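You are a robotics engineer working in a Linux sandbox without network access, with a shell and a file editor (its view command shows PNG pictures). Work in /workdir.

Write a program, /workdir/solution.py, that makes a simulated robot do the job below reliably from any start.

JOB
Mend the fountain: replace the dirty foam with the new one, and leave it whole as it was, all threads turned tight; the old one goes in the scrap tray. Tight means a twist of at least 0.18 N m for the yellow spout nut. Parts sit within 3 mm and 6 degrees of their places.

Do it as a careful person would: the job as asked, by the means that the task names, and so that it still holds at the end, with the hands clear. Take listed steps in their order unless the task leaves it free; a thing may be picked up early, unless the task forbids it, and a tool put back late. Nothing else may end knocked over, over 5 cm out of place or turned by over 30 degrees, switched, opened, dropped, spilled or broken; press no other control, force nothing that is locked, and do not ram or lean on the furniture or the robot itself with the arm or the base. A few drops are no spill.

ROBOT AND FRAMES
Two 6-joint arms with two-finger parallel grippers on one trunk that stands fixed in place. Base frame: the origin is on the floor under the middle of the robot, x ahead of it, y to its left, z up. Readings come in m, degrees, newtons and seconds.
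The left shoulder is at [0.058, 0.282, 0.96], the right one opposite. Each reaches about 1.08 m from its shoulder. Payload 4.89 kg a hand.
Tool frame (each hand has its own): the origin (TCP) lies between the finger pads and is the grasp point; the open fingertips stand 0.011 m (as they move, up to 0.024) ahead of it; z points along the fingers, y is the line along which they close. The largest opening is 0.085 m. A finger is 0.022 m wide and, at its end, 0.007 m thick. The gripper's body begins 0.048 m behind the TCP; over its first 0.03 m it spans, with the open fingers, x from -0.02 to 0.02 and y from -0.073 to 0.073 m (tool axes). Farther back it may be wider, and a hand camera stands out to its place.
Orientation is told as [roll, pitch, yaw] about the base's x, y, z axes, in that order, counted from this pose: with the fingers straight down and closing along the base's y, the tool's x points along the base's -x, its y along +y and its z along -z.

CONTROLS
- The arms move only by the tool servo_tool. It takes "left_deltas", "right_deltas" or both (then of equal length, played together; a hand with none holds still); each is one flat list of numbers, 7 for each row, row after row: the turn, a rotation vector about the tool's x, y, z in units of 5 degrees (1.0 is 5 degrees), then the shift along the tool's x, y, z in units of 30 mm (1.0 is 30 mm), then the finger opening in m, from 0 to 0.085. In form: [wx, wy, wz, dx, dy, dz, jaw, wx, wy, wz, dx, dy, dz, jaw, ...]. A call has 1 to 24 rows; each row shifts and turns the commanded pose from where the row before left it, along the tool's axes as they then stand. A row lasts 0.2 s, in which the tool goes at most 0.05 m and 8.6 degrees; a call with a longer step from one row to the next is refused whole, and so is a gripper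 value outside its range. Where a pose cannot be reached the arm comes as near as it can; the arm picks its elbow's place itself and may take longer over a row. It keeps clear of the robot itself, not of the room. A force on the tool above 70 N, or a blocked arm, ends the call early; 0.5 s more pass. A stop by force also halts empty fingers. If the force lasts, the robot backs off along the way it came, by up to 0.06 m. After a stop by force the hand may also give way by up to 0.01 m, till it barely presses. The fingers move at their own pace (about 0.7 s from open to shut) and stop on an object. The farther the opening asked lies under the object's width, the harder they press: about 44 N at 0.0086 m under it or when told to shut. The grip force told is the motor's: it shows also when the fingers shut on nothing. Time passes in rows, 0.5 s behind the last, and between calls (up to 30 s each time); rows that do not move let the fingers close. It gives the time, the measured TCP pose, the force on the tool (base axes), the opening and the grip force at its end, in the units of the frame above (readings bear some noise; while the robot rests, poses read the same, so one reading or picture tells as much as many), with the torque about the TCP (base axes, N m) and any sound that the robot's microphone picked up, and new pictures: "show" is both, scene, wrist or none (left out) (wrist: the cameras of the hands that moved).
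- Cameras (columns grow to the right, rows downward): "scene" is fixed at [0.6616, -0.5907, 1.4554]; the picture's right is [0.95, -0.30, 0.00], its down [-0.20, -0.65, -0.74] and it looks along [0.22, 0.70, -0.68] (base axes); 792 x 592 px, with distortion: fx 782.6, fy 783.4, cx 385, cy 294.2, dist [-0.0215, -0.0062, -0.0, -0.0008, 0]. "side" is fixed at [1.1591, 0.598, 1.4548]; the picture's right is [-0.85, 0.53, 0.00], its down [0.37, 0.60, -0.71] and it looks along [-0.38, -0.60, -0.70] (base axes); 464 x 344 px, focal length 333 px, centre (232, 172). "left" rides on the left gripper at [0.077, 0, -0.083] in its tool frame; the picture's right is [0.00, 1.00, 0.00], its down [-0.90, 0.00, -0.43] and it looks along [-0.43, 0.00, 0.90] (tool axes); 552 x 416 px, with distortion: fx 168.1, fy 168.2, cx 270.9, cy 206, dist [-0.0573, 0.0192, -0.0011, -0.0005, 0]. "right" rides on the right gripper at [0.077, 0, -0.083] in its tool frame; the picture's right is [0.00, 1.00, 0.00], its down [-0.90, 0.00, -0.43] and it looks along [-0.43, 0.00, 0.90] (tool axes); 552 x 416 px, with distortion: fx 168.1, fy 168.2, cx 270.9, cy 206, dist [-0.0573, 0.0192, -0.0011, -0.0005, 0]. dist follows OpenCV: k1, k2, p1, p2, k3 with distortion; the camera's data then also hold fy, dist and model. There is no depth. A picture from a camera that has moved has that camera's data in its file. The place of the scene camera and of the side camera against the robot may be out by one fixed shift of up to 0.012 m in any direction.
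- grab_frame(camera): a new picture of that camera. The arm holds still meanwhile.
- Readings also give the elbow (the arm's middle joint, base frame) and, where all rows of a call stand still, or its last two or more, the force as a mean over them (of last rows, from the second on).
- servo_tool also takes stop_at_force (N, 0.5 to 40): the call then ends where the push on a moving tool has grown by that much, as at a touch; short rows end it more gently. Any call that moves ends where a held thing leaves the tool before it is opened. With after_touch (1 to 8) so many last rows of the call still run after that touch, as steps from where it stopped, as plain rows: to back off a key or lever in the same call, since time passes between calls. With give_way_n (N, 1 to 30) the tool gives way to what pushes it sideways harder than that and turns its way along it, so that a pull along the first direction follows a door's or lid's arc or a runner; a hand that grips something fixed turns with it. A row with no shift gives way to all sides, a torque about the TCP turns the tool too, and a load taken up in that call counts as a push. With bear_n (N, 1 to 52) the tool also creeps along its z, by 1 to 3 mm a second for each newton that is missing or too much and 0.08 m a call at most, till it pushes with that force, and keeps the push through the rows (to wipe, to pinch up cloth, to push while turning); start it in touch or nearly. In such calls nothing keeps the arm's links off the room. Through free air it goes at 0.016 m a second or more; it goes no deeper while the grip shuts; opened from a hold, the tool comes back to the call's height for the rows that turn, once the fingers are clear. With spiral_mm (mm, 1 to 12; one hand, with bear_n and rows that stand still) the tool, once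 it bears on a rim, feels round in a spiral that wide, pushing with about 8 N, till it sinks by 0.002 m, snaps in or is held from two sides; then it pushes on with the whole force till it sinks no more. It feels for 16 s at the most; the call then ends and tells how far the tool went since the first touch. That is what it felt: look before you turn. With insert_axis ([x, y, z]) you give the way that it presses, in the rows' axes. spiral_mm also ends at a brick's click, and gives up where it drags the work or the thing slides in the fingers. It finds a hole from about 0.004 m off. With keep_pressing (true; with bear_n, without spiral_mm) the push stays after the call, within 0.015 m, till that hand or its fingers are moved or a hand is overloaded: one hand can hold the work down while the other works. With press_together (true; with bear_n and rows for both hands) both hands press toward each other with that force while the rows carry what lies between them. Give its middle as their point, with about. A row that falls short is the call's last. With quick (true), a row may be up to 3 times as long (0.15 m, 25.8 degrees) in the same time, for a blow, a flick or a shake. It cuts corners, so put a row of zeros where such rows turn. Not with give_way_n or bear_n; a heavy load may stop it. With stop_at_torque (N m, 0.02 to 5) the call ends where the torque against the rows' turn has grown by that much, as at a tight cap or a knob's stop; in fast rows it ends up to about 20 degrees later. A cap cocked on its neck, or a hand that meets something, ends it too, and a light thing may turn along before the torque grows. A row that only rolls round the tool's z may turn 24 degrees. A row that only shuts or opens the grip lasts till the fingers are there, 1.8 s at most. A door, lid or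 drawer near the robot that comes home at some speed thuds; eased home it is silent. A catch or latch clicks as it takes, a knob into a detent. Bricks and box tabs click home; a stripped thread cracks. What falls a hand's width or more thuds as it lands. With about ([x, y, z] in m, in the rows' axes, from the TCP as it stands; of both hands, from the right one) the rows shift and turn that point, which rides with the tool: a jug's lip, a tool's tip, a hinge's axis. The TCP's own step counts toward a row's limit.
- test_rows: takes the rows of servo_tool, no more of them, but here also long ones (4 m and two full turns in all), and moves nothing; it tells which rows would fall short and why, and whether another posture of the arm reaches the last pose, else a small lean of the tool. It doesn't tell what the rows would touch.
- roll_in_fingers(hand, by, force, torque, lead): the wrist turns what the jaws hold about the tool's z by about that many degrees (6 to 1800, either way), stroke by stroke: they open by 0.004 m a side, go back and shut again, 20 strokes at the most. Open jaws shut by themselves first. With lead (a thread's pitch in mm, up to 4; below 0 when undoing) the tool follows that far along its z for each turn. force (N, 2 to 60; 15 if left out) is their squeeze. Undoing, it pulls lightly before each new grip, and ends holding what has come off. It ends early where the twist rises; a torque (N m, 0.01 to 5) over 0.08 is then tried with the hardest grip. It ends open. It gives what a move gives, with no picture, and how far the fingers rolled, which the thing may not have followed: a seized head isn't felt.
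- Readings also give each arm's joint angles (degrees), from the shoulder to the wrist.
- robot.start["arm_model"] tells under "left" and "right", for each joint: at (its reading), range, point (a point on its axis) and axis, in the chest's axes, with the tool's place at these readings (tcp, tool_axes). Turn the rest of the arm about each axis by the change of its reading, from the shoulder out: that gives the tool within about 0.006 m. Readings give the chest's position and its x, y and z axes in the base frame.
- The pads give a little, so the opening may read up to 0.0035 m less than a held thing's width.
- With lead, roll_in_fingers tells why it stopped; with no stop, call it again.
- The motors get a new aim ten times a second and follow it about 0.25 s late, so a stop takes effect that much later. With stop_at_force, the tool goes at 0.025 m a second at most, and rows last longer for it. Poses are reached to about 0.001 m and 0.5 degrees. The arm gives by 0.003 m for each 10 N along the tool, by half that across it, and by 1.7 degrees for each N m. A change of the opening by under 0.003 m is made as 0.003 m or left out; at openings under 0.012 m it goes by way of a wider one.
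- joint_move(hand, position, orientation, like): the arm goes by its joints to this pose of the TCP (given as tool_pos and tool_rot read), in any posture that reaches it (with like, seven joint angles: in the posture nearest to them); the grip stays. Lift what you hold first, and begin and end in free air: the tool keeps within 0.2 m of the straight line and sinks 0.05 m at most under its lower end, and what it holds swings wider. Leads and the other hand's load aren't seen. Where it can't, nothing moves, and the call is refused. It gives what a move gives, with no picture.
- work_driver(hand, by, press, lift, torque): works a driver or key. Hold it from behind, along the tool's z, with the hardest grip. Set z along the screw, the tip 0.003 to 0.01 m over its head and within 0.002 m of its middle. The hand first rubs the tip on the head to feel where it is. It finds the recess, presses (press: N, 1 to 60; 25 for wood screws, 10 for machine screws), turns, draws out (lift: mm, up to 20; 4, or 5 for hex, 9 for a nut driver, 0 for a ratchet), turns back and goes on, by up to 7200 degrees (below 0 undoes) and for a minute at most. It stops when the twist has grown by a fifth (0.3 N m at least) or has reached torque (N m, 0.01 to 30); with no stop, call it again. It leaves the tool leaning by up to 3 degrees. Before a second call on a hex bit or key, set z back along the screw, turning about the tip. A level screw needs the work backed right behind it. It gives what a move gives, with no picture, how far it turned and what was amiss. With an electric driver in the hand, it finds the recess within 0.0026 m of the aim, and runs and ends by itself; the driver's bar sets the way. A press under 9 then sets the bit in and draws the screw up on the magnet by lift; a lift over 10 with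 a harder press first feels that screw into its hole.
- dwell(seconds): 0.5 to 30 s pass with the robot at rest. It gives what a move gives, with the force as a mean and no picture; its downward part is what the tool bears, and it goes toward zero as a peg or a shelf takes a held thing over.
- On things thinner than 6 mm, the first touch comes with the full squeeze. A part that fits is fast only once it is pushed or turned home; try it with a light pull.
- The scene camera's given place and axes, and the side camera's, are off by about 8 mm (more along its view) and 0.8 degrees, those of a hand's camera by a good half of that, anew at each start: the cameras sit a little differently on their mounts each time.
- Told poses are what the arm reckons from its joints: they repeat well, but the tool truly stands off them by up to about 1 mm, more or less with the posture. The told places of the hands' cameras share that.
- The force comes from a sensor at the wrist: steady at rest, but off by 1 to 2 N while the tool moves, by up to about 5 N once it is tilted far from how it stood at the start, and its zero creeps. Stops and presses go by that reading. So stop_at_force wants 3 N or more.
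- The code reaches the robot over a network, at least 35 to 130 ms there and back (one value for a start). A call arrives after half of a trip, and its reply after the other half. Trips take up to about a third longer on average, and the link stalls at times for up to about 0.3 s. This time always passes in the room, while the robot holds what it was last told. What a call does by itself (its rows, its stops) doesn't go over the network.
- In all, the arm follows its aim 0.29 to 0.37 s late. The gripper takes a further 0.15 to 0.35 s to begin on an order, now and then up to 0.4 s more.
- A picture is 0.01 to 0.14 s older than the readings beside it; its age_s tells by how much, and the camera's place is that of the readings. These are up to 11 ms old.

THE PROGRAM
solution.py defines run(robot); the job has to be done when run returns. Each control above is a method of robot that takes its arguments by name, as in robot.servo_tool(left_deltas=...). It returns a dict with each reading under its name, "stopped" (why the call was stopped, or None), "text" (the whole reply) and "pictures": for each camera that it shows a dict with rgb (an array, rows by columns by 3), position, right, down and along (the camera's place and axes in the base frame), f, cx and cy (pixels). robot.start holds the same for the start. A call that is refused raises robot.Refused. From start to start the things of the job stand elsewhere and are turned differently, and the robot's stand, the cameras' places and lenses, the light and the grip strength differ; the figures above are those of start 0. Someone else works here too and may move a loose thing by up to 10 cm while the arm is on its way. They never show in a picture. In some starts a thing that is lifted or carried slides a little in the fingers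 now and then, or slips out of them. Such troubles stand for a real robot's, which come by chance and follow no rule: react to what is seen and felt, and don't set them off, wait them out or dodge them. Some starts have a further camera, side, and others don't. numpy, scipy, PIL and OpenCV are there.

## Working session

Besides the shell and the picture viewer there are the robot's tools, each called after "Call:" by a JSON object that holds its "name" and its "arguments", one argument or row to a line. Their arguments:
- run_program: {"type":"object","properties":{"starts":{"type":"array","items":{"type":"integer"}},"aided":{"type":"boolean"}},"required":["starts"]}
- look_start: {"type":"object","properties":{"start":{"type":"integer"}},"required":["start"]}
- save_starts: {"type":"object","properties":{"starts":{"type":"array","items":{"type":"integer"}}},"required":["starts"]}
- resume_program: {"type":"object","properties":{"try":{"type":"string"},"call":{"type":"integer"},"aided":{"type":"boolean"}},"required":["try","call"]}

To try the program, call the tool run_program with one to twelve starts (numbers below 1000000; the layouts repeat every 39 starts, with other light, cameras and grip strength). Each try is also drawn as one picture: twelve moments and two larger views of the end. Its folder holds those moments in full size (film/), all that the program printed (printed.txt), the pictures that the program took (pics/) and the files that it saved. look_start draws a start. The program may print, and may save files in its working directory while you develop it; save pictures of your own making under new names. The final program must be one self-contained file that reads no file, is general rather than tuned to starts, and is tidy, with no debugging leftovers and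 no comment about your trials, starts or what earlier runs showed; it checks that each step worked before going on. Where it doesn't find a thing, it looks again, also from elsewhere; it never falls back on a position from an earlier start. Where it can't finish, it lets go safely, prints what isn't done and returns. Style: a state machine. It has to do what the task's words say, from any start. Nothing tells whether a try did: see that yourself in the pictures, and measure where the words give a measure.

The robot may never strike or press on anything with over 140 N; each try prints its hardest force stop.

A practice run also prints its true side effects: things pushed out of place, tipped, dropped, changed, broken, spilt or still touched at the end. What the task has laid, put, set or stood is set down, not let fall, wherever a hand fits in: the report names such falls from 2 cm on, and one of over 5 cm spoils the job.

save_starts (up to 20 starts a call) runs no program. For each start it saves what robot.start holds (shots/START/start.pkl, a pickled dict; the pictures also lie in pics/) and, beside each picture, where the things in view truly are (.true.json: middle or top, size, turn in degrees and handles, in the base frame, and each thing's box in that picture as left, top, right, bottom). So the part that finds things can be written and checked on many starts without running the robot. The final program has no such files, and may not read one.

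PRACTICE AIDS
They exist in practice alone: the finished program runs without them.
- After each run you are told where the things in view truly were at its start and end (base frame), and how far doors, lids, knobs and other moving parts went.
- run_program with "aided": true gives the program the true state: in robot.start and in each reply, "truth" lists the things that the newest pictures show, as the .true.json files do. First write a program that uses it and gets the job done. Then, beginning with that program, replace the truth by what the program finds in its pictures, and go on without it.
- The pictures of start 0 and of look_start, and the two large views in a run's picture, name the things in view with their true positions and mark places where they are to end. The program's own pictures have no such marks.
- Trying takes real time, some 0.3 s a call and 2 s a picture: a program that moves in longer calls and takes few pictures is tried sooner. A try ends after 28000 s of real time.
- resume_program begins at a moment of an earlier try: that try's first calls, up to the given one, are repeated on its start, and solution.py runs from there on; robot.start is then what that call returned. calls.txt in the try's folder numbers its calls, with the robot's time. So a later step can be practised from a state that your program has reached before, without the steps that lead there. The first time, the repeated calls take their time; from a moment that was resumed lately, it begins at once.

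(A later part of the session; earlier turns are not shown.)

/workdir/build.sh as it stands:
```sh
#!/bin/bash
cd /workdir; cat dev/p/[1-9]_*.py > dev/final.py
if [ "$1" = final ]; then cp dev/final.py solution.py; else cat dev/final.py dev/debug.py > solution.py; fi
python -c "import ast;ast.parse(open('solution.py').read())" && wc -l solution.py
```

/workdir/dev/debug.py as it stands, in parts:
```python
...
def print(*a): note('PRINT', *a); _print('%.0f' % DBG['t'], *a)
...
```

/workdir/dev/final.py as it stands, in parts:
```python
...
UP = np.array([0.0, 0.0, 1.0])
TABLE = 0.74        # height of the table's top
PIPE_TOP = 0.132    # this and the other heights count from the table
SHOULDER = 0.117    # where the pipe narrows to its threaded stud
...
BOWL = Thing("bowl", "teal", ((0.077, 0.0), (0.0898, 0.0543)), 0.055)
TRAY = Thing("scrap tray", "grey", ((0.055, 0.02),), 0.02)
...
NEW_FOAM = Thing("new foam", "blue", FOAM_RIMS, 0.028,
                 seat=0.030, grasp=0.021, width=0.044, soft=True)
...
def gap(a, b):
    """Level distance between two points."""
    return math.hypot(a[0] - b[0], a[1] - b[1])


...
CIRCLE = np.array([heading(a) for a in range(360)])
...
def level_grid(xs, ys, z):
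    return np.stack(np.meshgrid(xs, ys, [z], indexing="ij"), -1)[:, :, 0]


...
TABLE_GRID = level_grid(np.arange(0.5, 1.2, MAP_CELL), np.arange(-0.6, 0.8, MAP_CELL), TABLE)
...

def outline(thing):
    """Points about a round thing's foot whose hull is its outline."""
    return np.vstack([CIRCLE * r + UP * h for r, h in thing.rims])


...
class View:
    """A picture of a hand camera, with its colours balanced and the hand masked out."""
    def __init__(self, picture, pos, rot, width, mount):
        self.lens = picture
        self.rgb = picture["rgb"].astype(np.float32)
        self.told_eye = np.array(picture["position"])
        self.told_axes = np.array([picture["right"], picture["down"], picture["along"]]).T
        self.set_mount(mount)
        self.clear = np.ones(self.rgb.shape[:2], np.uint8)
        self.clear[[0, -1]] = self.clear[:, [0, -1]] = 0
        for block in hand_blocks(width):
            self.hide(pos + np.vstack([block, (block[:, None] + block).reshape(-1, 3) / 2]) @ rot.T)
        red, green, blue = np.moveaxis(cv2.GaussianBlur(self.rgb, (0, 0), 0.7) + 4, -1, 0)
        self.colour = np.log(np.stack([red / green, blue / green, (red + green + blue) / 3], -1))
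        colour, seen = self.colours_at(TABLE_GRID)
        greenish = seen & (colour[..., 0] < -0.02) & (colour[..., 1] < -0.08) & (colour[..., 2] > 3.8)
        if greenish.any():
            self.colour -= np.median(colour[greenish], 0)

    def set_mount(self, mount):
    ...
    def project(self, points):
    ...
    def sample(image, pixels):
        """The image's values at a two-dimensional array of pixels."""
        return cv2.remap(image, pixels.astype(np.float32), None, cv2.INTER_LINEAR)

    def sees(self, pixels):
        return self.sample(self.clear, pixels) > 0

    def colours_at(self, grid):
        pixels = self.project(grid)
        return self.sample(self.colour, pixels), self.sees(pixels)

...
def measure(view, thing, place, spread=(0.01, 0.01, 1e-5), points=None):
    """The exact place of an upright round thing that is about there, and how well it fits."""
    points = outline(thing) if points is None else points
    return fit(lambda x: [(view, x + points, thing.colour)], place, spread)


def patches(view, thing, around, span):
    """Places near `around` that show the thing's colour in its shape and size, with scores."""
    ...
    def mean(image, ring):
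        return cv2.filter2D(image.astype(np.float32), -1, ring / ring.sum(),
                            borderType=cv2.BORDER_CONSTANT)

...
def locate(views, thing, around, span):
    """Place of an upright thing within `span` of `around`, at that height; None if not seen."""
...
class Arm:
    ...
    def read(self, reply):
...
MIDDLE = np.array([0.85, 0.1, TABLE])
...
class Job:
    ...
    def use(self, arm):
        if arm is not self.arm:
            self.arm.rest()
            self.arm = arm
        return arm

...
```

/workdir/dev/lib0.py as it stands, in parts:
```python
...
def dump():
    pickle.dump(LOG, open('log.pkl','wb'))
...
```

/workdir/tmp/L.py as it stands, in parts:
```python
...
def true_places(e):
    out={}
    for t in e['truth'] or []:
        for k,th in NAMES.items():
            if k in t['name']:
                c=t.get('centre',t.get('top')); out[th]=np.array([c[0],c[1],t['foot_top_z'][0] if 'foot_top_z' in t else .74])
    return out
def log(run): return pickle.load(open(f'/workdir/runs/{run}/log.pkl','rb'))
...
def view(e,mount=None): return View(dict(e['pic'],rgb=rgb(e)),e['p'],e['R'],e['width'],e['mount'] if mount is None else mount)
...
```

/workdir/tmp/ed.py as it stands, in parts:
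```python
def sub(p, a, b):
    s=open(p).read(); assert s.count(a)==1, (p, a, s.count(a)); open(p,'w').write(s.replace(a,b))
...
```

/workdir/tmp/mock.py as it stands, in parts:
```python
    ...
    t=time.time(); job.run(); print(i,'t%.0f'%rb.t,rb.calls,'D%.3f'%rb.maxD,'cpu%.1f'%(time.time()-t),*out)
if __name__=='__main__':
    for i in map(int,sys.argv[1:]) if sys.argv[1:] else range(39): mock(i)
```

View /workdir/tmp/a.png

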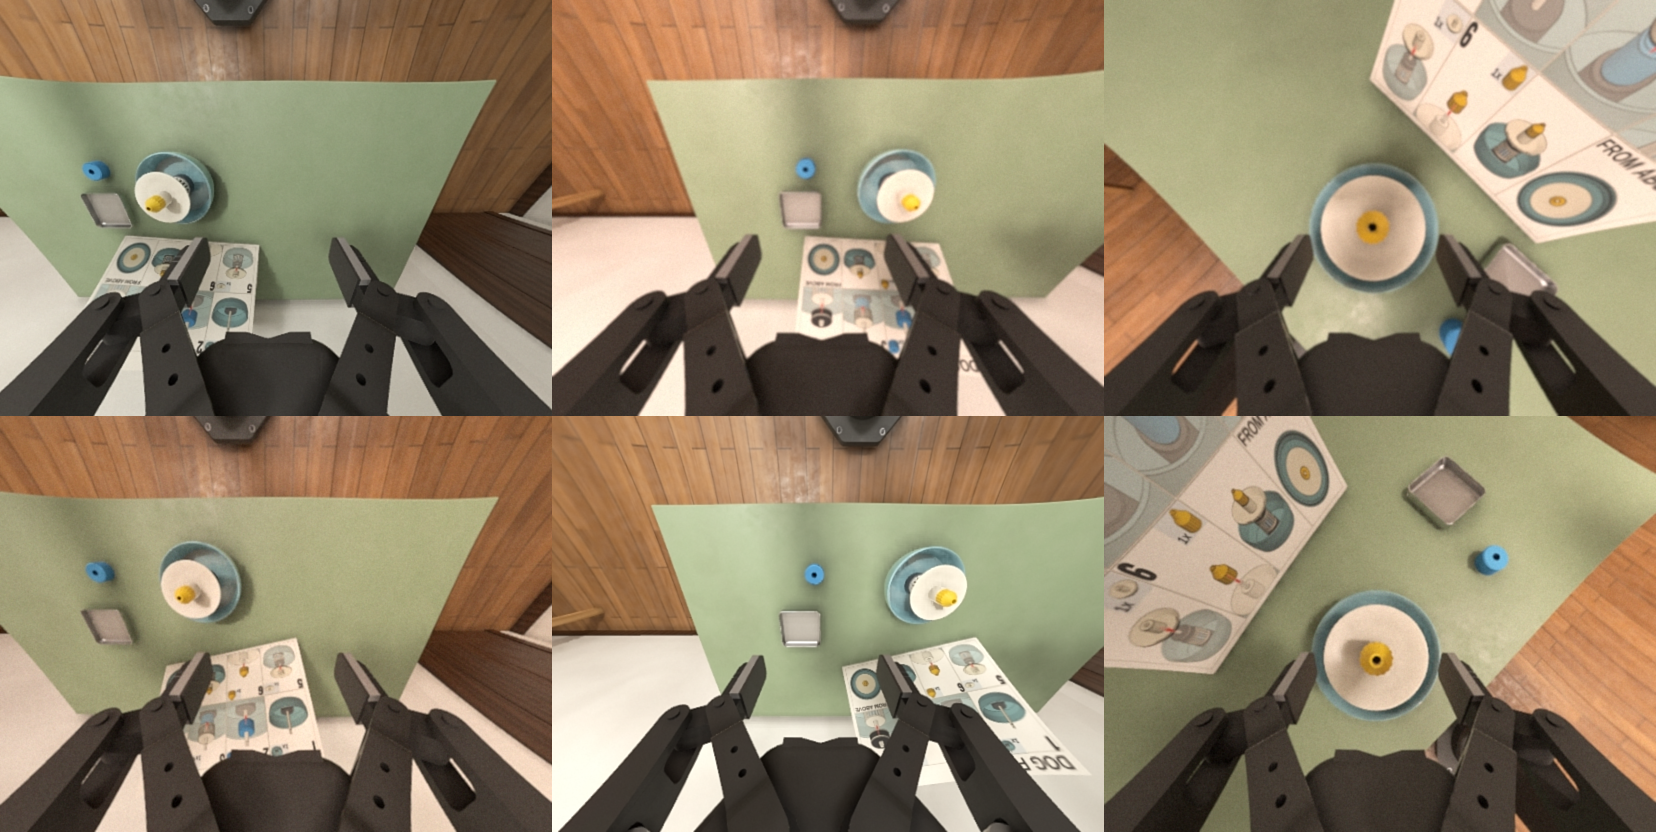

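```bash
cd /workdir && cat > tmp/t1.py <<'E'
exec(open('/workdir/tmp/L.py').read())
import json
def load(f,width=0.085):
    pic=json.load(open(f[:-4]+'.json')); pic['rgb']=cv2.imread(f)[:,:,::-1]
    cam=np.array([pic['right'],pic['down'],pic['along']]).T
    local=np.array([[0,1,0],[-0.9,0,-0.43],[-0.43,0,0.9]]).T; local=local/np.linalg.norm(local,axis=0)
    R=cam@local.T; p=np.array(pic['position'])-R@[0.077,0,-0.083]
    return pic,p,R
if __name__=='__main__':
  for f,b in (('runs/019_start1017/pics/010_right.png',[0.842,-0.029,.74]),('runs/019_start1002/pics/010_left.png',[0.79,0.04,.74]),('runs/019_start1041/pics/010_left.png',[0.79,0.04,.74])):
    pic,p,R=load(f); v=View(pic,p,R,0.085,np.zeros(6))
    red,green,blue=np.moveaxis(cv2.GaussianBlur(v.rgb,(0,0),0.7)+4,-1,0)
    raw=np.log(np.stack([red/green,blue/green,(red+green+blue)/3],-1))
    print(f,'offset',(raw-v.colour)[0,0])
    b=np.array(b)
    for name,pts in (('table',b+CIRCLE*0.11),('teal',b+CIRCLE*0.082+UP*0.05),('dish',b+CIRCLE*0.04+UP*0.1)):
        print(name,np.median(View.sample(raw,v.project(pts[None])),(0,1)))
    print(patches(v,BOWL,b,0.13),measure(v,BOWL,b,(0.01,0.01,0.003)))
E
python tmp/t1.py
```

```text
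runs/019_start1017/pics/010_right.png offset [-0.04 -0.11  4.83]
table [-0.07 -0.07  4.97]
teal [-0.14 -0.03  4.51]
dish [ 0.16 -0.16  5.18]
[] (array([ 0.84, -0.03,  0.73]), np.float64(0.43373493975903615))
runs/019_start1002/pics/010_left.png offset [-0.07 -0.1   4.71]
table [-0.06 -0.1   4.83]
teal [-0.16 -0.04  4.61]
dish [ 0.12 -0.14  5.33]
[] (array([0.79, 0.04, 0.74]), 0.0)
runs/019_start1041/pics/010_left.png offset [-0.07 -0.2   5.15]
table [-0.16 -0.04  5.05]
teal [-0.2   0.01  4.87]
dish [ 0.04 -0.07  5.41]
[(array([0.8 , 0.05, 0.74]), np.float32(0.6934944))] (array([0.8 , 0.04, 0.74]), np.float64(0.9259259259259259))
```

Call:
{"name": "save_starts", "arguments": {
  "starts": [2000,2001,2002,2003,2004,2005,2006,2007,2008,2009,2010,2011,2012,2013,2014,2015,2016,2017,2018,2019]
}}

```text
shots/2000: start.pkl, pics/000_scene.true.json, pics/000_right.true.json, pics/000_left.true.json, pics/000_side.true.json
shots/2001: start.pkl, pics/000_scene.true.json, pics/000_right.true.json, pics/000_left.true.json, pics/000_side.true.json
shots/2002: start.pkl, pics/000_scene.true.json, pics/000_right.true.json, pics/000_left.true.json, pics/000_side.true.json
shots/2003: start.pkl, pics/000_scene.true.json, pics/000_right.true.json, pics/000_left.true.json, pics/000_side.true.json
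shots/2004: start.pkl, pics/000_scene.true.json, pics/000_right.true.json, pics/000_left.true.json, pics/000_side.true.json
shots/2005: start.pkl, pics/000_scene.true.json, pics/000_right.true.json, pics/000_left.true.json, pics/000_side.true.json
shots/2006: start.pkl, pics/000_scene.true.json, pics/000_right.true.json, pics/000_left.true.json, pics/000_side.true.json
shots/2007: start.pkl, pics/000_scene.true.json, pics/000_right.true.json, pics/000_left.true.json, pics/000_side.true.json
shots/2008: start.pkl, pics/000_scene.true.json, pics/000_right.true.json, pics/000_left.true.json, pics/000_side.true.json
shots/2009: start.pkl, pics/000_scene.true.json, pics/000_right.true.json, pics/000_left.true.json, pics/000_side.true.json
shots/2010: start.pkl, pics/000_scene.true.json, pics/000_right.true.json, pics/000_left.true.json, pics/000_side.true.json
shots/2011: start.pkl, pics/000_scene.true.json, pics/000_right.true.json, pics/000_left.true.json, pics/000_side.true.json
shots/2012: start.pkl, pics/000_scene.true.json, pics/000_right.true.json, pics/000_left.true.json, pics/000_side.true.json
shots/2013: start.pkl, pics/000_scene.true.json, pics/000_right.true.json, pics/000_left.true.json, pics/000_side.true.json
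shots/2014: start.pkl, pics/000_scene.true.json, pics/000_right.true.json, pics/000_left.true.json, pics/000_side.true.json
shots/2015: start.pkl, pics/000_scene.true.json, pics/000_right.true.json, pics/000_left.true.json, pics/000_side.true.json
shots/2016: start.pkl, pics/000_scene.true.json, pics/000_right.true.json, pics/000_left.true.json, pics/000_side.true.json
shots/2017: start.pkl, pics/000_scene.true.json, pics/000_right.true.json, pics/000_left.true.json, pics/000_side.true.json
shots/2018: start.pkl, pics/000_scene.true.json, pics/000_right.true.json, pics/000_left.true.json, pics/000_side.true.json
shots/2019: start.pkl, pics/000_scene.true.json, pics/000_right.true.json, pics/000_left.true.json, pics/000_side.true.json
```

Call:
{"name": "save_starts", "arguments": {
  "starts": [2020,2021,2022,2023,2024,2025,2026,2027,2028,2029,2030,2031,2032,2033,2034,2035,2036,2037,2038,2039]
}}

```text
shots/2020: start.pkl, pics/000_scene.true.json, pics/000_right.true.json, pics/000_left.true.json, pics/000_side.true.json
shots/2021: start.pkl, pics/000_scene.true.json, pics/000_right.true.json, pics/000_left.true.json, pics/000_side.true.json
shots/2022: start.pkl, pics/000_scene.true.json, pics/000_right.true.json, pics/000_left.true.json, pics/000_side.true.json
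shots/2023: start.pkl, pics/000_scene.true.json, pics/000_right.true.json, pics/000_left.true.json, pics/000_side.true.json
shots/2024: start.pkl, pics/000_scene.true.json, pics/000_right.true.json, pics/000_left.true.json, pics/000_side.true.json
shots/2025: start.pkl, pics/000_scene.true.json, pics/000_right.true.json, pics/000_left.true.json, pics/000_side.true.json
shots/2026: start.pkl, pics/000_scene.true.json, pics/000_right.true.json, pics/000_left.true.json, pics/000_side.true.json
shots/2027: start.pkl, pics/000_scene.true.json, pics/000_right.true.json, pics/000_left.true.json, pics/000_side.true.json
shots/2028: start.pkl, pics/000_scene.true.json, pics/000_right.true.json, pics/000_left.true.json, pics/000_side.true.json
shots/2029: start.pkl, pics/000_scene.true.json, pics/000_right.true.json, pics/000_left.true.json, pics/000_side.true.json
shots/2030: start.pkl, pics/000_scene.true.json, pics/000_right.true.json, pics/000_left.true.json, pics/000_side.true.json
shots/2031: start.pkl, pics/000_scene.true.json, pics/000_right.true.json, pics/000_left.true.json, pics/000_side.true.json
shots/2032: start.pkl, pics/000_scene.true.json, pics/000_right.true.json, pics/000_left.true.json, pics/000_side.true.json
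shots/2033: start.pkl, pics/000_scene.true.json, pics/000_right.true.json, pics/000_left.true.json, pics/000_side.true.json
shots/2034: start.pkl, pics/000_scene.true.json, pics/000_right.true.json, pics/000_left.true.json, pics/000_side.true.json
shots/2035: start.pkl, pics/000_scene.true.json, pics/000_right.true.json, pics/000_left.true.json, pics/000_side.true.json
shots/2036: start.pkl, pics/000_scene.true.json, pics/000_right.true.json, pics/000_left.true.json, pics/000_side.true.json
shots/2037: start.pkl, pics/000_scene.true.json, pics/000_right.true.json, pics/000_left.true.json, pics/000_side.true.json
shots/2038: start.pkl, pics/000_scene.true.json, pics/000_right.true.json, pics/000_left.true.json, pics/000_side.true.json
shots/2039: start.pkl, pics/000_scene.true.json, pics/000_right.true.json, pics/000_left.true.json, pics/000_side.true.json
```

```bash
cd /workdir && cat > tmp/t2.py <<'E'
exec(open('/workdir/tmp/t1.py').read().split("if __name__")[0])
rows=[];ims=[]
files=sorted(glob.glob('shots/*/pics/000_left.png')+glob.glob('shots/*/pics/000_right.png')+glob.glob('runs/019*/pics/000_left.png')+glob.glob('runs/019*/pics/000_right.png'))
for f in files:
    pic,p,R=load(f); v=View(pic,p,R,0.085,np.zeros(6))
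    red,green,blue=np.moveaxis(cv2.GaussianBlur(v.rgb,(0,0),0.7)+4,-1,0)
    raw=np.log(np.stack([red/green,blue/green,(red+green+blue)/3],-1))
    g=level_grid(np.arange(.64,.74,.005),np.arange(-.35,.5,.005),.74); px=v.project(g); s=v.sees(px)
    c=View.sample(raw,px)[s]
    m=np.median(c,0); 
    rows.append([*m,*(raw-v.colour)[0,0],np.median(np.abs(c-m),0)[0],(v.rgb.max(-1)>=254).mean()])
rows=np.array(rows); np.save('tmp/casts.npy',rows); pickle.dump(files,open('tmp/casts.pkl','wb'))
print(len(rows)); print(np.percentile(rows,[0,2,10,50,90,98,100],axis=0).round(3))
import matplotlib; matplotlib.use('Agg'); import matplotlib.pyplot as plt
fig,a=plt.subplots(1,2,figsize=(12,5)); new=np.array([('shots/20' in f and len(f.split('/')[1])==4) or 'runs' in f for f in files])
a[0].scatter(rows[:,0],rows[:,1],c=new); a[1].scatter(rows[:,2],rows[:,7],c=new); plt.savefig('tmp/a.png')
E
python tmp/t2.py
```

```text
182
[[-0.21 -0.31  4.39 -0.21 -0.29  4.36  0.    0.  ]
 [-0.15 -0.29  4.78 -0.15 -0.28  4.72  0.    0.  ]
 [-0.12 -0.26  4.87 -0.12 -0.26  4.88  0.    0.  ]
 [-0.08 -0.22  5.03 -0.08 -0.22  5.01  0.01  0.  ]
 [-0.04 -0.17  5.17 -0.05 -0.17  5.15  0.01  0.02]
 [-0.01 -0.15  5.24 -0.03 -0.14  5.22  0.01  0.04]
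 [ 0.1  -0.12  5.29 -0.03 -0.11  5.26  0.01  0.05]]Traceback (most recent call last):
  File "/workdir/tmp/t2.py", line 14, in <module>
    import matplotlib; matplotlib.use('Agg'); import matplotlib.pyplot as plt
    ^^^^^^^^^^^^^^^^^
ModuleNotFoundError: No module named 'matplotlib'
```

```bash
cd /workdir && cat > tmp/t3.py <<'E'
import numpy as np,pickle,cv2
rows=np.load('tmp/casts.npy'); files=pickle.load(open('tmp/casts.pkl','rb'))
np.set_printoptions(precision=3,suppress=True)
pick=[]
for k in (0,1,2,7):
    o=np.argsort(rows[:,k])
    for i in (list(o[:3]) if k!=7 else [])+list(o[-3:]): print(k,files[i],rows[i]); pick.append(i)
ims=[cv2.resize(cv2.imread(files[i]),None,fx=.5,fy=.5,interpolation=cv2.INTER_AREA) for i in pick]
cv2.imwrite('tmp/a.png',np.vstack([np.hstack(ims[i:i+7]) for i in range(0,21,7)]))
s=rows[:,0]+rows[:,1]; print(np.percentile(s,[0,2,50,98,100]))
E
python tmp/t3.py
```

```text
0 shots/2028/pics/000_left.png [-0.208 -0.14   4.93  -0.208 -0.154  4.87   0.004  0.   ]
0 shots/7/pics/000_left.png [-0.195 -0.12   5.192 -0.199 -0.125  5.171  0.006  0.026]
0 shots/2009/pics/000_left.png [-0.16  -0.163  5.091 -0.157 -0.161  5.097  0.007  0.001]
0 runs/019_start1017/pics/000_right.png [ 0.015 -0.258  5.124 -0.065 -0.142  4.945  0.004  0.033]
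0 shots/2033/pics/000_right.png [ 0.045 -0.307  4.871 -0.101 -0.113  4.711  0.005  0.   ]
0 shots/2027/pics/000_left.png [ 0.099 -0.266  4.909 -0.036 -0.111  4.689  0.005  0.   ]
1 shots/2033/pics/000_right.png [ 0.045 -0.307  4.871 -0.101 -0.113  4.711  0.005  0.   ]
1 shots/28/pics/000_right.png [-0.05  -0.299  4.783 -0.055 -0.295  4.834  0.008  0.   ]
1 shots/26/pics/000_left.png [-0.042 -0.29   4.917 -0.049 -0.285  4.979  0.007  0.   ]
1 shots/2031/pics/000_right.png [-0.131 -0.142  4.96  -0.13  -0.148  4.916  0.004  0.   ]
1 shots/2028/pics/000_left.png [-0.208 -0.14   4.93  -0.208 -0.154  4.87   0.004  0.   ]
1 shots/7/pics/000_left.png [-0.195 -0.12   5.192 -0.199 -0.125  5.171  0.006  0.026]
2 shots/2025/pics/000_right.png [-0.119 -0.218  4.39  -0.115 -0.22   4.361  0.004  0.   ]
2 runs/019_start1305/pics/000_left.png [-0.096 -0.174  4.716 -0.097 -0.182  4.659  0.007  0.   ]
2 shots/17/pics/000_right.png [-0.067 -0.229  4.76  -0.07  -0.222  4.881  0.008  0.   ]
2 shots/2019/pics/000_left.png [-0.072 -0.213  5.256 -0.073 -0.22   5.214  0.005  0.029]
2 runs/019_start1103/pics/000_right.png [-0.087 -0.174  5.262 -0.09  -0.178  5.24   0.005  0.024]
2 runs/019_start1041/pics/000_left.png [-0.072 -0.187  5.286 -0.073 -0.195  5.24   0.005  0.03 ]
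7 shots/2036/pics/000_left.png [-0.056 -0.257  5.165 -0.055 -0.259  5.123  0.004  0.044]
7 shots/36/pics/000_left.png [-0.082 -0.184  5.235 -0.082 -0.188  5.22   0.006  0.052]
7 runs/019_start1002/pics/000_right.png [-0.069 -0.243  5.135 -0.065 -0.243  5.158  0.003  0.054]
[-0.364 -0.349 -0.303 -0.244 -0.167]
```

View /workdir/tmp/a.png

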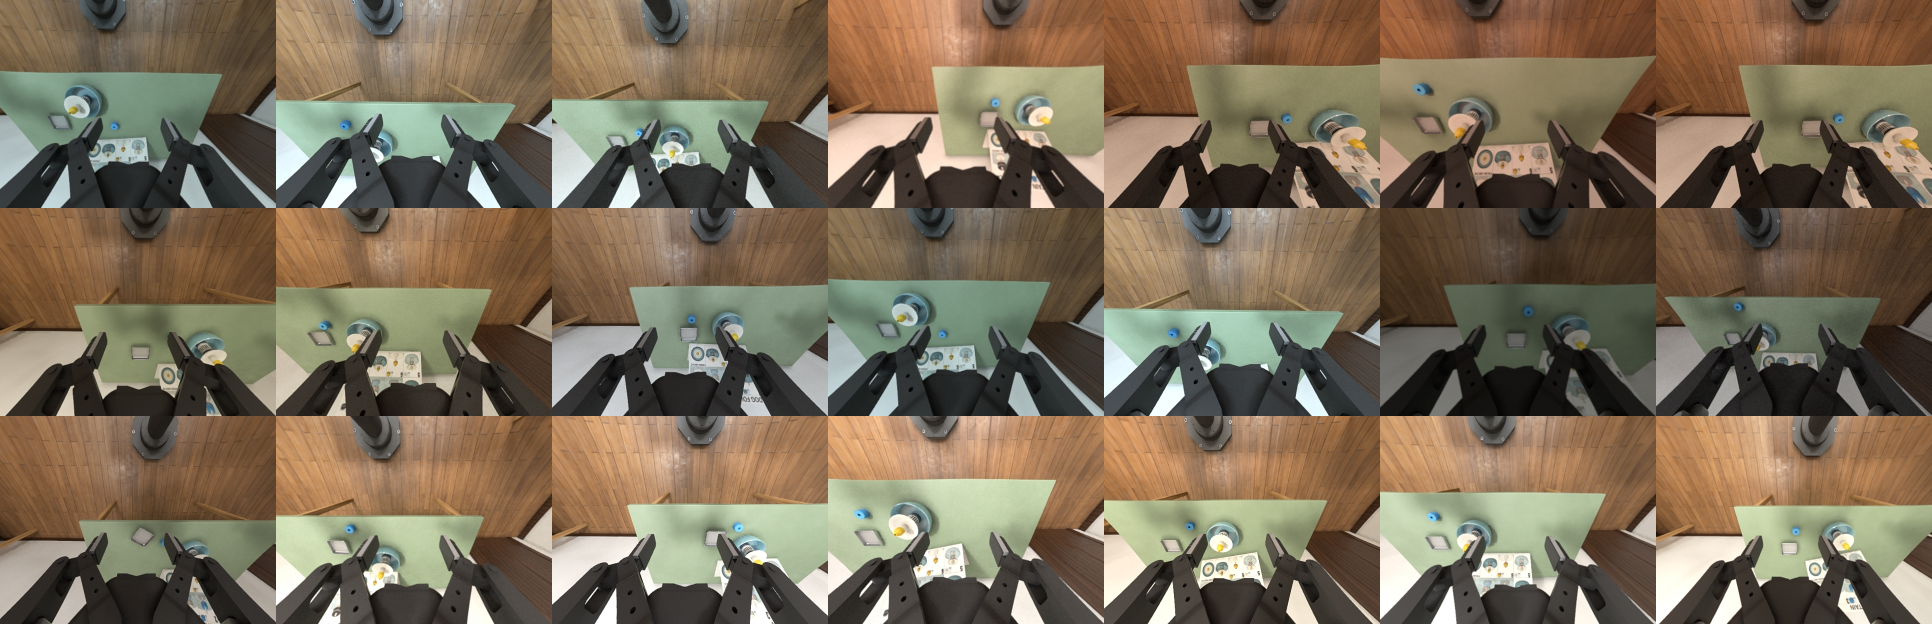

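```bash
cd /workdir && cat > tmp/t4.py <<'E'
exec(open('/workdir/tmp/L.py').read())
import os
for run in sorted(os.listdir('runs')):
    if run[:3] not in('016','017'): continue
    if int(run.split('start')[1])%3: continue
    L=log(run); o={'left':[],'right':[]}
    for e in L:
        v=view(e); red,green,blue=np.moveaxis(cv2.GaussianBlur(v.rgb,(0,0),0.7)+4,-1,0)
        raw=np.log(np.stack([red/green,blue/green,(red+green+blue)/3],-1))
        off=(raw-v.colour)[0,0]
        c,seen=v.colours_at(TABLE_GRID); c=c[seen]
        H,xe,ye=np.histogram2d(c[:,0],c[:,1],[np.arange(-.5,.5,.01)]*2); H=cv2.GaussianBlur(H,(0,0),1.5)
        i,j=np.unravel_index(H.argmax(),H.shape); 
        share=(np.hypot(c[:,0],c[:,1])<0.04).mean()
        o[e['cam']].append([*off,xe[i]+.005,ye[j]+.005,share])
    for k,a in o.items():
        a=np.array(a); print(run,k,len(a),'min',a.min(0),'max',a.max(0))
E
python tmp/t4.py
```

```text
016_start12 left 50 min [-0.09 -0.23  4.82 -0.   -0.01  0.37] max [-0.09 -0.21  5.23 -0.   -0.    0.69]
016_start12 right 7 min [-0.05 -0.25  5.02 -0.   -0.    0.56] max [-0.04 -0.25  5.09 -0.   -0.    0.83]
016_start15 left 50 min [-0.03 -0.25  4.78  0.01 -0.    0.34] max [-0.03 -0.24  5.1   0.01  0.01  0.77]
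016_start15 right 10 min [-0.11 -0.22  4.68 -0.   -0.    0.35] max [-0.11 -0.22  4.87 -0.    0.01  0.58]
016_start6 left 53 min [-0.05 -0.28  4.82 -0.   -0.01  0.27] max [-0.04 -0.26  5.1  -0.   -0.    0.7 ]
016_start6 right 7 min [-0.07 -0.27  4.8  -0.   -0.    0.51] max [-0.06 -0.26  5.11 -0.   -0.    0.81]
017_start18 left 51 min [-0.08 -0.29  4.64 -0.   -0.01  0.33] max [-0.06 -0.27  4.92 -0.   -0.    0.76]
017_start18 right 1 min [-0.09 -0.25  4.95 -0.   -0.    0.53] max [-0.09 -0.25  4.95 -0.   -0.    0.53]
017_start21 left 50 min [-0.12 -0.22  4.77 -0.   -0.    0.31] max [-0.11 -0.2   5.12 -0.   -0.    0.72]
017_start21 right 7 min [-0.08 -0.24  4.86 -0.   -0.    0.57] max [-0.08 -0.23  4.96  0.01  0.01  0.65]
017_start27 left 54 min [-0.1  -0.21  4.68 -0.   -0.    0.33] max [-0.09 -0.2   4.98 -0.   -0.    0.74]
017_start27 right 7 min [-0.04 -0.28  4.78 -0.   -0.    0.53] max [-0.04 -0.27  4.93  0.01  0.01  0.79]
017_start30 left 53 min [-0.07 -0.24  4.61 -0.   -0.01  0.45] max [-0.06 -0.23  4.98 -0.   -0.    0.72]
017_start30 right 1 min [-0.07 -0.24  4.89 -0.   -0.    0.64] max [-0.07 -0.24  4.89 -0.   -0.    0.64]
```

```bash
cd /workdir && cat tmp/ed.py && python - <<'E'
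exec(open('tmp/ed.py').read())
sub(V,'''        colour, seen = self.colours_at(TABLE_GRID)
        greenish = seen & (colour[..., 0] < -0.02) & (colour[..., 1] < -0.08) & (colour[..., 2] > 3.8)
        if greenish.any():
            self.colour -= np.median(colour[greenish], 0)
''','''        colour, seen = self.colours_at(TABLE_GRID)
        self.colour -= commonest(colour[seen & (TABLE_GRID[..., 0] > TABLE_EDGE)])
''')
sub(V,'''def outline(thing):''','''def commonest(colours):
    """The commonest hue among the colours, with its usual brightness."""
    if not len(colours):
        return 0.0
    edges = np.arange(-0.6, 0.6, 0.01)
    count = cv2.GaussianBlur(np.histogram2d(*colours.T[:2], [edges, edges])[0], (0, 0), 1.5)
    hue = edges[list(np.unravel_index(count.argmax(), count.shape))] + 0.005
    away = np.linalg.norm(colours[:, :2] - hue, axis=1)
    return np.median(colours[away < away.min() + 0.05], 0)


def outline(thing):''')
sub(H,'''PIPE_TOP = 0.132    # this''','''TABLE_EDGE = 0.62   # the table begins a little nearer than this
PIPE_TOP = 0.132    # this''')
E
cat > tmp/t5.py <<'E'
exec(open('/workdir/tmp/t1.py').read().split("if __name__")[0])
import os
files=pickle.load(open('tmp/casts.pkl','rb')); rows=np.load('tmp/casts.npy')
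def offset(v):
    red,green,blue=np.moveaxis(cv2.GaussianBlur(v.rgb,(0,0),0.7)+4,-1,0)
    return (np.log(np.stack([red/green,blue/green,(red+green+blue)/3],-1))-v.colour)[0,0]
ref={}
for f,r in zip(files,rows):
    pic,p,R=load(f); o=offset(View(pic,p,R,0.085,np.zeros(6)))
    if np.abs(o-r[:3])[:2].max()>0.02: print(f,o,r[:3])
for run in sorted(os.listdir('runs')):
    if run[:3] in('016','017','018'):
        o={'left':[],'right':[]}
        for e in log(run): o[e['cam']].append(offset(view(e)))
    elif run[:3]=='019':
        o={'left':[],'right':[]}
        for f in sorted(glob.glob(f'runs/{run}/pics/*_left.png')+glob.glob(f'runs/{run}/pics/*_right.png')):
            o['left' if 'left' in f else 'right'].append(offset(View(*load(f),0.05,np.zeros(6))))
    else: continue
    for k,a in o.items():
        if len(a) and np.ptp(np.array(a),axis=0)[:2].max()>0.03: print(run,k,np.ptp(np.array(a),axis=0))
E
time python tmp/t5.py
```

```text
def sub(p, a, b):
    s=open(p).read(); assert s.count(a)==1, (p, a, s.count(a)); open(p,'w').write(s.replace(a,b))
def between(p, a, b, new):
    s=open(p).read(); assert s.count(a)==1, (p,a,s.count(a)); i=s.index(a); j=s.index(b,i); open(p,'w').write(s[:i]+new+s[j:])
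A='/workdir/dev/p/3_arm.py'; J='/workdir/dev/p/4_job.py'; H='/workdir/dev/p/1_head.py'; V='/workdir/dev/p/2_vision.py'; D='/workdir/dev/debug.py'
runs/019_start1911/pics/000_left.png [-0.1  -0.23  5.04] [-0.1  -0.21  5.1 ]
shots/2027/pics/000_left.png [ 0.09 -0.3   4.8 ] [ 0.1  -0.27  4.91]
019_start1103 left [0.01 0.03 0.35]
019_start1406 left [0.01 0.03 0.34]
real	1m31.897s
user	1m22.087s
sys	0m8.637s
```

```bash
cd /workdir && cat > tmp/t6.py <<'E'
exec(open('/workdir/tmp/t1.py').read().split("if __name__")[0])
files=[f for f in pickle.load(open('tmp/casts.pkl','rb')) if 'shots' in f]
res={}
for f in files:
    pic,p,R=load(f); v=View(pic,p,R,0.085,np.zeros(6))
    T=json.load(open(f[:-4]+'.true.json')); T=T if isinstance(T,list) else T.get('things',T)
    P=true_places(dict(truth=T))
    for th in (BOWL,NEW_FOAM,TRAY):
        if th not in P: continue
        px=v.project((P[th]+outline(th))[None]); vis=v.sees(px).mean()
        if vis<0.95: continue
        q=locate([v],th,MIDDLE,0.5)
        ok=q is not None and gap(q,P[th])<0.02
        res.setdefault(th.name,[]).append(ok)
        if not ok: print(f,th.name,P[th],q,'dist %.2f'%gap(v.eye,P[th]))
for k,a in res.items(): print(k,sum(a),len(a))
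E
time python tmp/t6.py
```

```text
shots/2020/pics/000_left.png scrap tray [ 0.92 -0.16  0.74] [ 0.9  -0.14  0.74] dist 0.62
bowl 17 17
new foam 111 111
scrap tray 91 92
real	1m52.007s
user	1m44.462s
sys	0m4.357s
```

```bash
cd /workdir && python - <<'E'
import cv2,glob,numpy as np
out=[]
for s in (1305,1507,1810,1911,1709):
    fs=[f for f in sorted(glob.glob(f'runs/019_start{s}/pics/*.png')) if '/000_' not in f]
    print(s,len(fs),' '.join(f.split('/')[-1][:5] for f in fs))
E
cat runs/019_start1305/printed.txt | head; grep -c . runs/019_start1305/calls.txt; grep -v 'servo_tool$\|grab_frame$' runs/019_start1305/calls.txt | head
```

```text
1305 54 004_l 005_r 011_l 014_l 018_l 022_l 025_l 083_l 086_l 094_l 098_l 106_l 109_l 116_l 119_l 127_l 129_l 136_l 140_l 149_l 153_l 159_l 163_l 173_l 175_l 178_l 185_l 188_l 190_l 200_l 203_l 211_l 214_l 223_l 228_l 230_l 237_l 240_l 249_l 253_l 255_l 262_l 265_l 273_l 279_l 281_l 287_l 290_l 308_l 313_l 315_l 321_l 324_l 391_l
1507 61 004_l 005_r 011_l 013_l 016_l 020_l 023_l 082_l 086_l 093_l 098_l 105_l 108_l 115_l 118_l 126_l 129_l 136_l 140_l 150_l 153_l 160_l 163_l 173_l 177_l 183_l 188_r 190_r 198_r 201_r 203_r 210_r 214_l 216_l 224_l 234_l 237_l 239_l 247_l 250_l 258_l 263_l 265_l 271_l 275_l 284_l 289_l 291_l 297_l 300_l 309_l 314_l 316_l 323_l 326_l 334_l 338_l 340_l 347_l 350_l 426_l
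1810 57 004_l 005_r 009_l 012_l 016_l 020_l 023_l 080_l 083_l 091_l 095_l 103_l 106_l 113_l 116_l 124_l 127_l 134_l 138_l 148_l 151_l 158_l 161_l 171_l 175_l 180_l 186_r 188_r 195_r 198_r 201_r 208_r 212_l 214_l 222_l 225_l 235_l 240_l 242_l 249_l 252_l 270_l 275_l 277_l 283_l 286_l 295_l 300_l 302_l 309_l 312_l 321_l 324_l 326_l 333_l 336_l 407_l
1911 62 003_l 004_r 008_l 011_l 014_l 017_l 020_l 079_l 082_l 090_l 094_l 100_l 104_l 111_l 114_l 122_l 125_l 132_l 136_l 146_l 149_l 156_l 159_l 171_l 175_l 185_l 188_l 194_l 199_r 201_r 207_r 209_r 211_r 217_r 221_r 224_r 230_r 235_l 237_l 243_l 246_l 254_l 260_l 262_l 268_l 271_l 282_l 285_l 287_l 294_l 297_l 306_l 311_l 313_l 319_l 322_l 330_l 334_l 336_l 341_l 344_l 411_l
1709 57 004_l 005_r 009_l 012_l 015_l 018_l 020_l 077_l 080_l 088_l 091_l 097_l 101_l 108_l 111_l 119_l 122_l 129_l 133_l 143_l 146_l 153_l 156_l 169_l 174_l 181_l 185_r 187_r 195_r 198_r 200_r 207_r 212_l 214_l 221_l 225_l 234_l 240_l 242_l 248_l 252_l 260_l 265_l 267_l 273_l 276_l 291_l 297_l 299_l 305_l 308_l 317_l 320_l 322_l 328_l 333_l 408_l
mount: the left arm stopped: stopped in row 2 (left hand): the held thing left the tool; the commanded pose is now the measured one
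The fountain is whole and tight, and the dirty foam is in the tray.
347
```

```bash
cd /workdir && cat > tmp/sh.py <<'E'
import cv2,glob,numpy as np,sys
def strip(run,lo,hi,n=9,s=0.7):
    fs=[f for f in sorted(glob.glob(f'runs/{run}/pics/*.png')) if lo<=int(f.split('/')[-1][:3])<=hi][:n]
    o=[]
    for f in fs:
        im=cv2.resize(cv2.imread(f)[90:380,130:420],None,fx=s,fy=s,interpolation=cv2.INTER_AREA); cv2.putText(im,run[-4:]+' '+f.split('/')[-1][:5],(3,14),0,.5,(0,0,255),1); o.append(im)
    while len(o)<n: o.append(o[0]*0)
    return np.hstack(o)
E
python - <<'E'
exec(open('/workdir/tmp/sh.py').read())
cv2.imwrite('tmp/a.png',np.vstack([strip('019_start1305',185,240),strip('019_start1507',150,203),strip('019_start1810',151,201),strip('019_start1911',171,217),strip('019_start1709',146,198)]))
E
```

```text
(no output)
```

View /workdir/tmp/a.png

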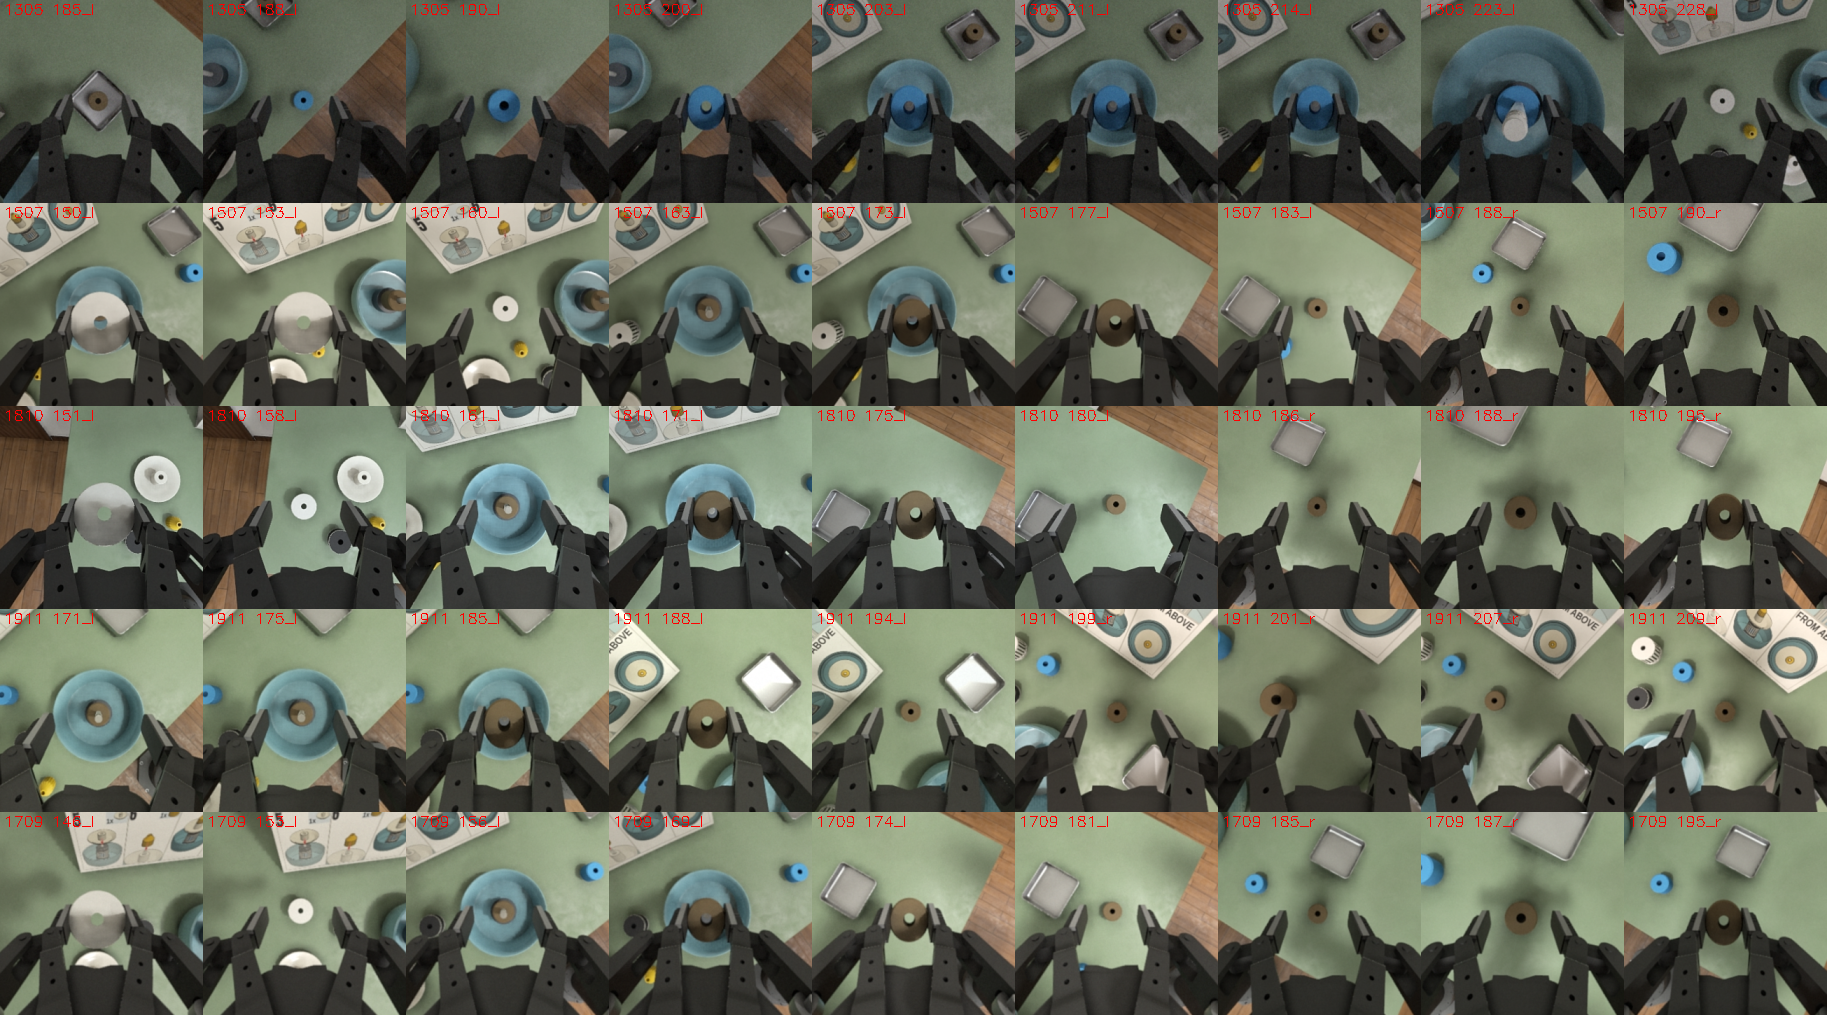

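```bash
cd /workdir && ./build.sh
```

```text
1143 solution.py
```

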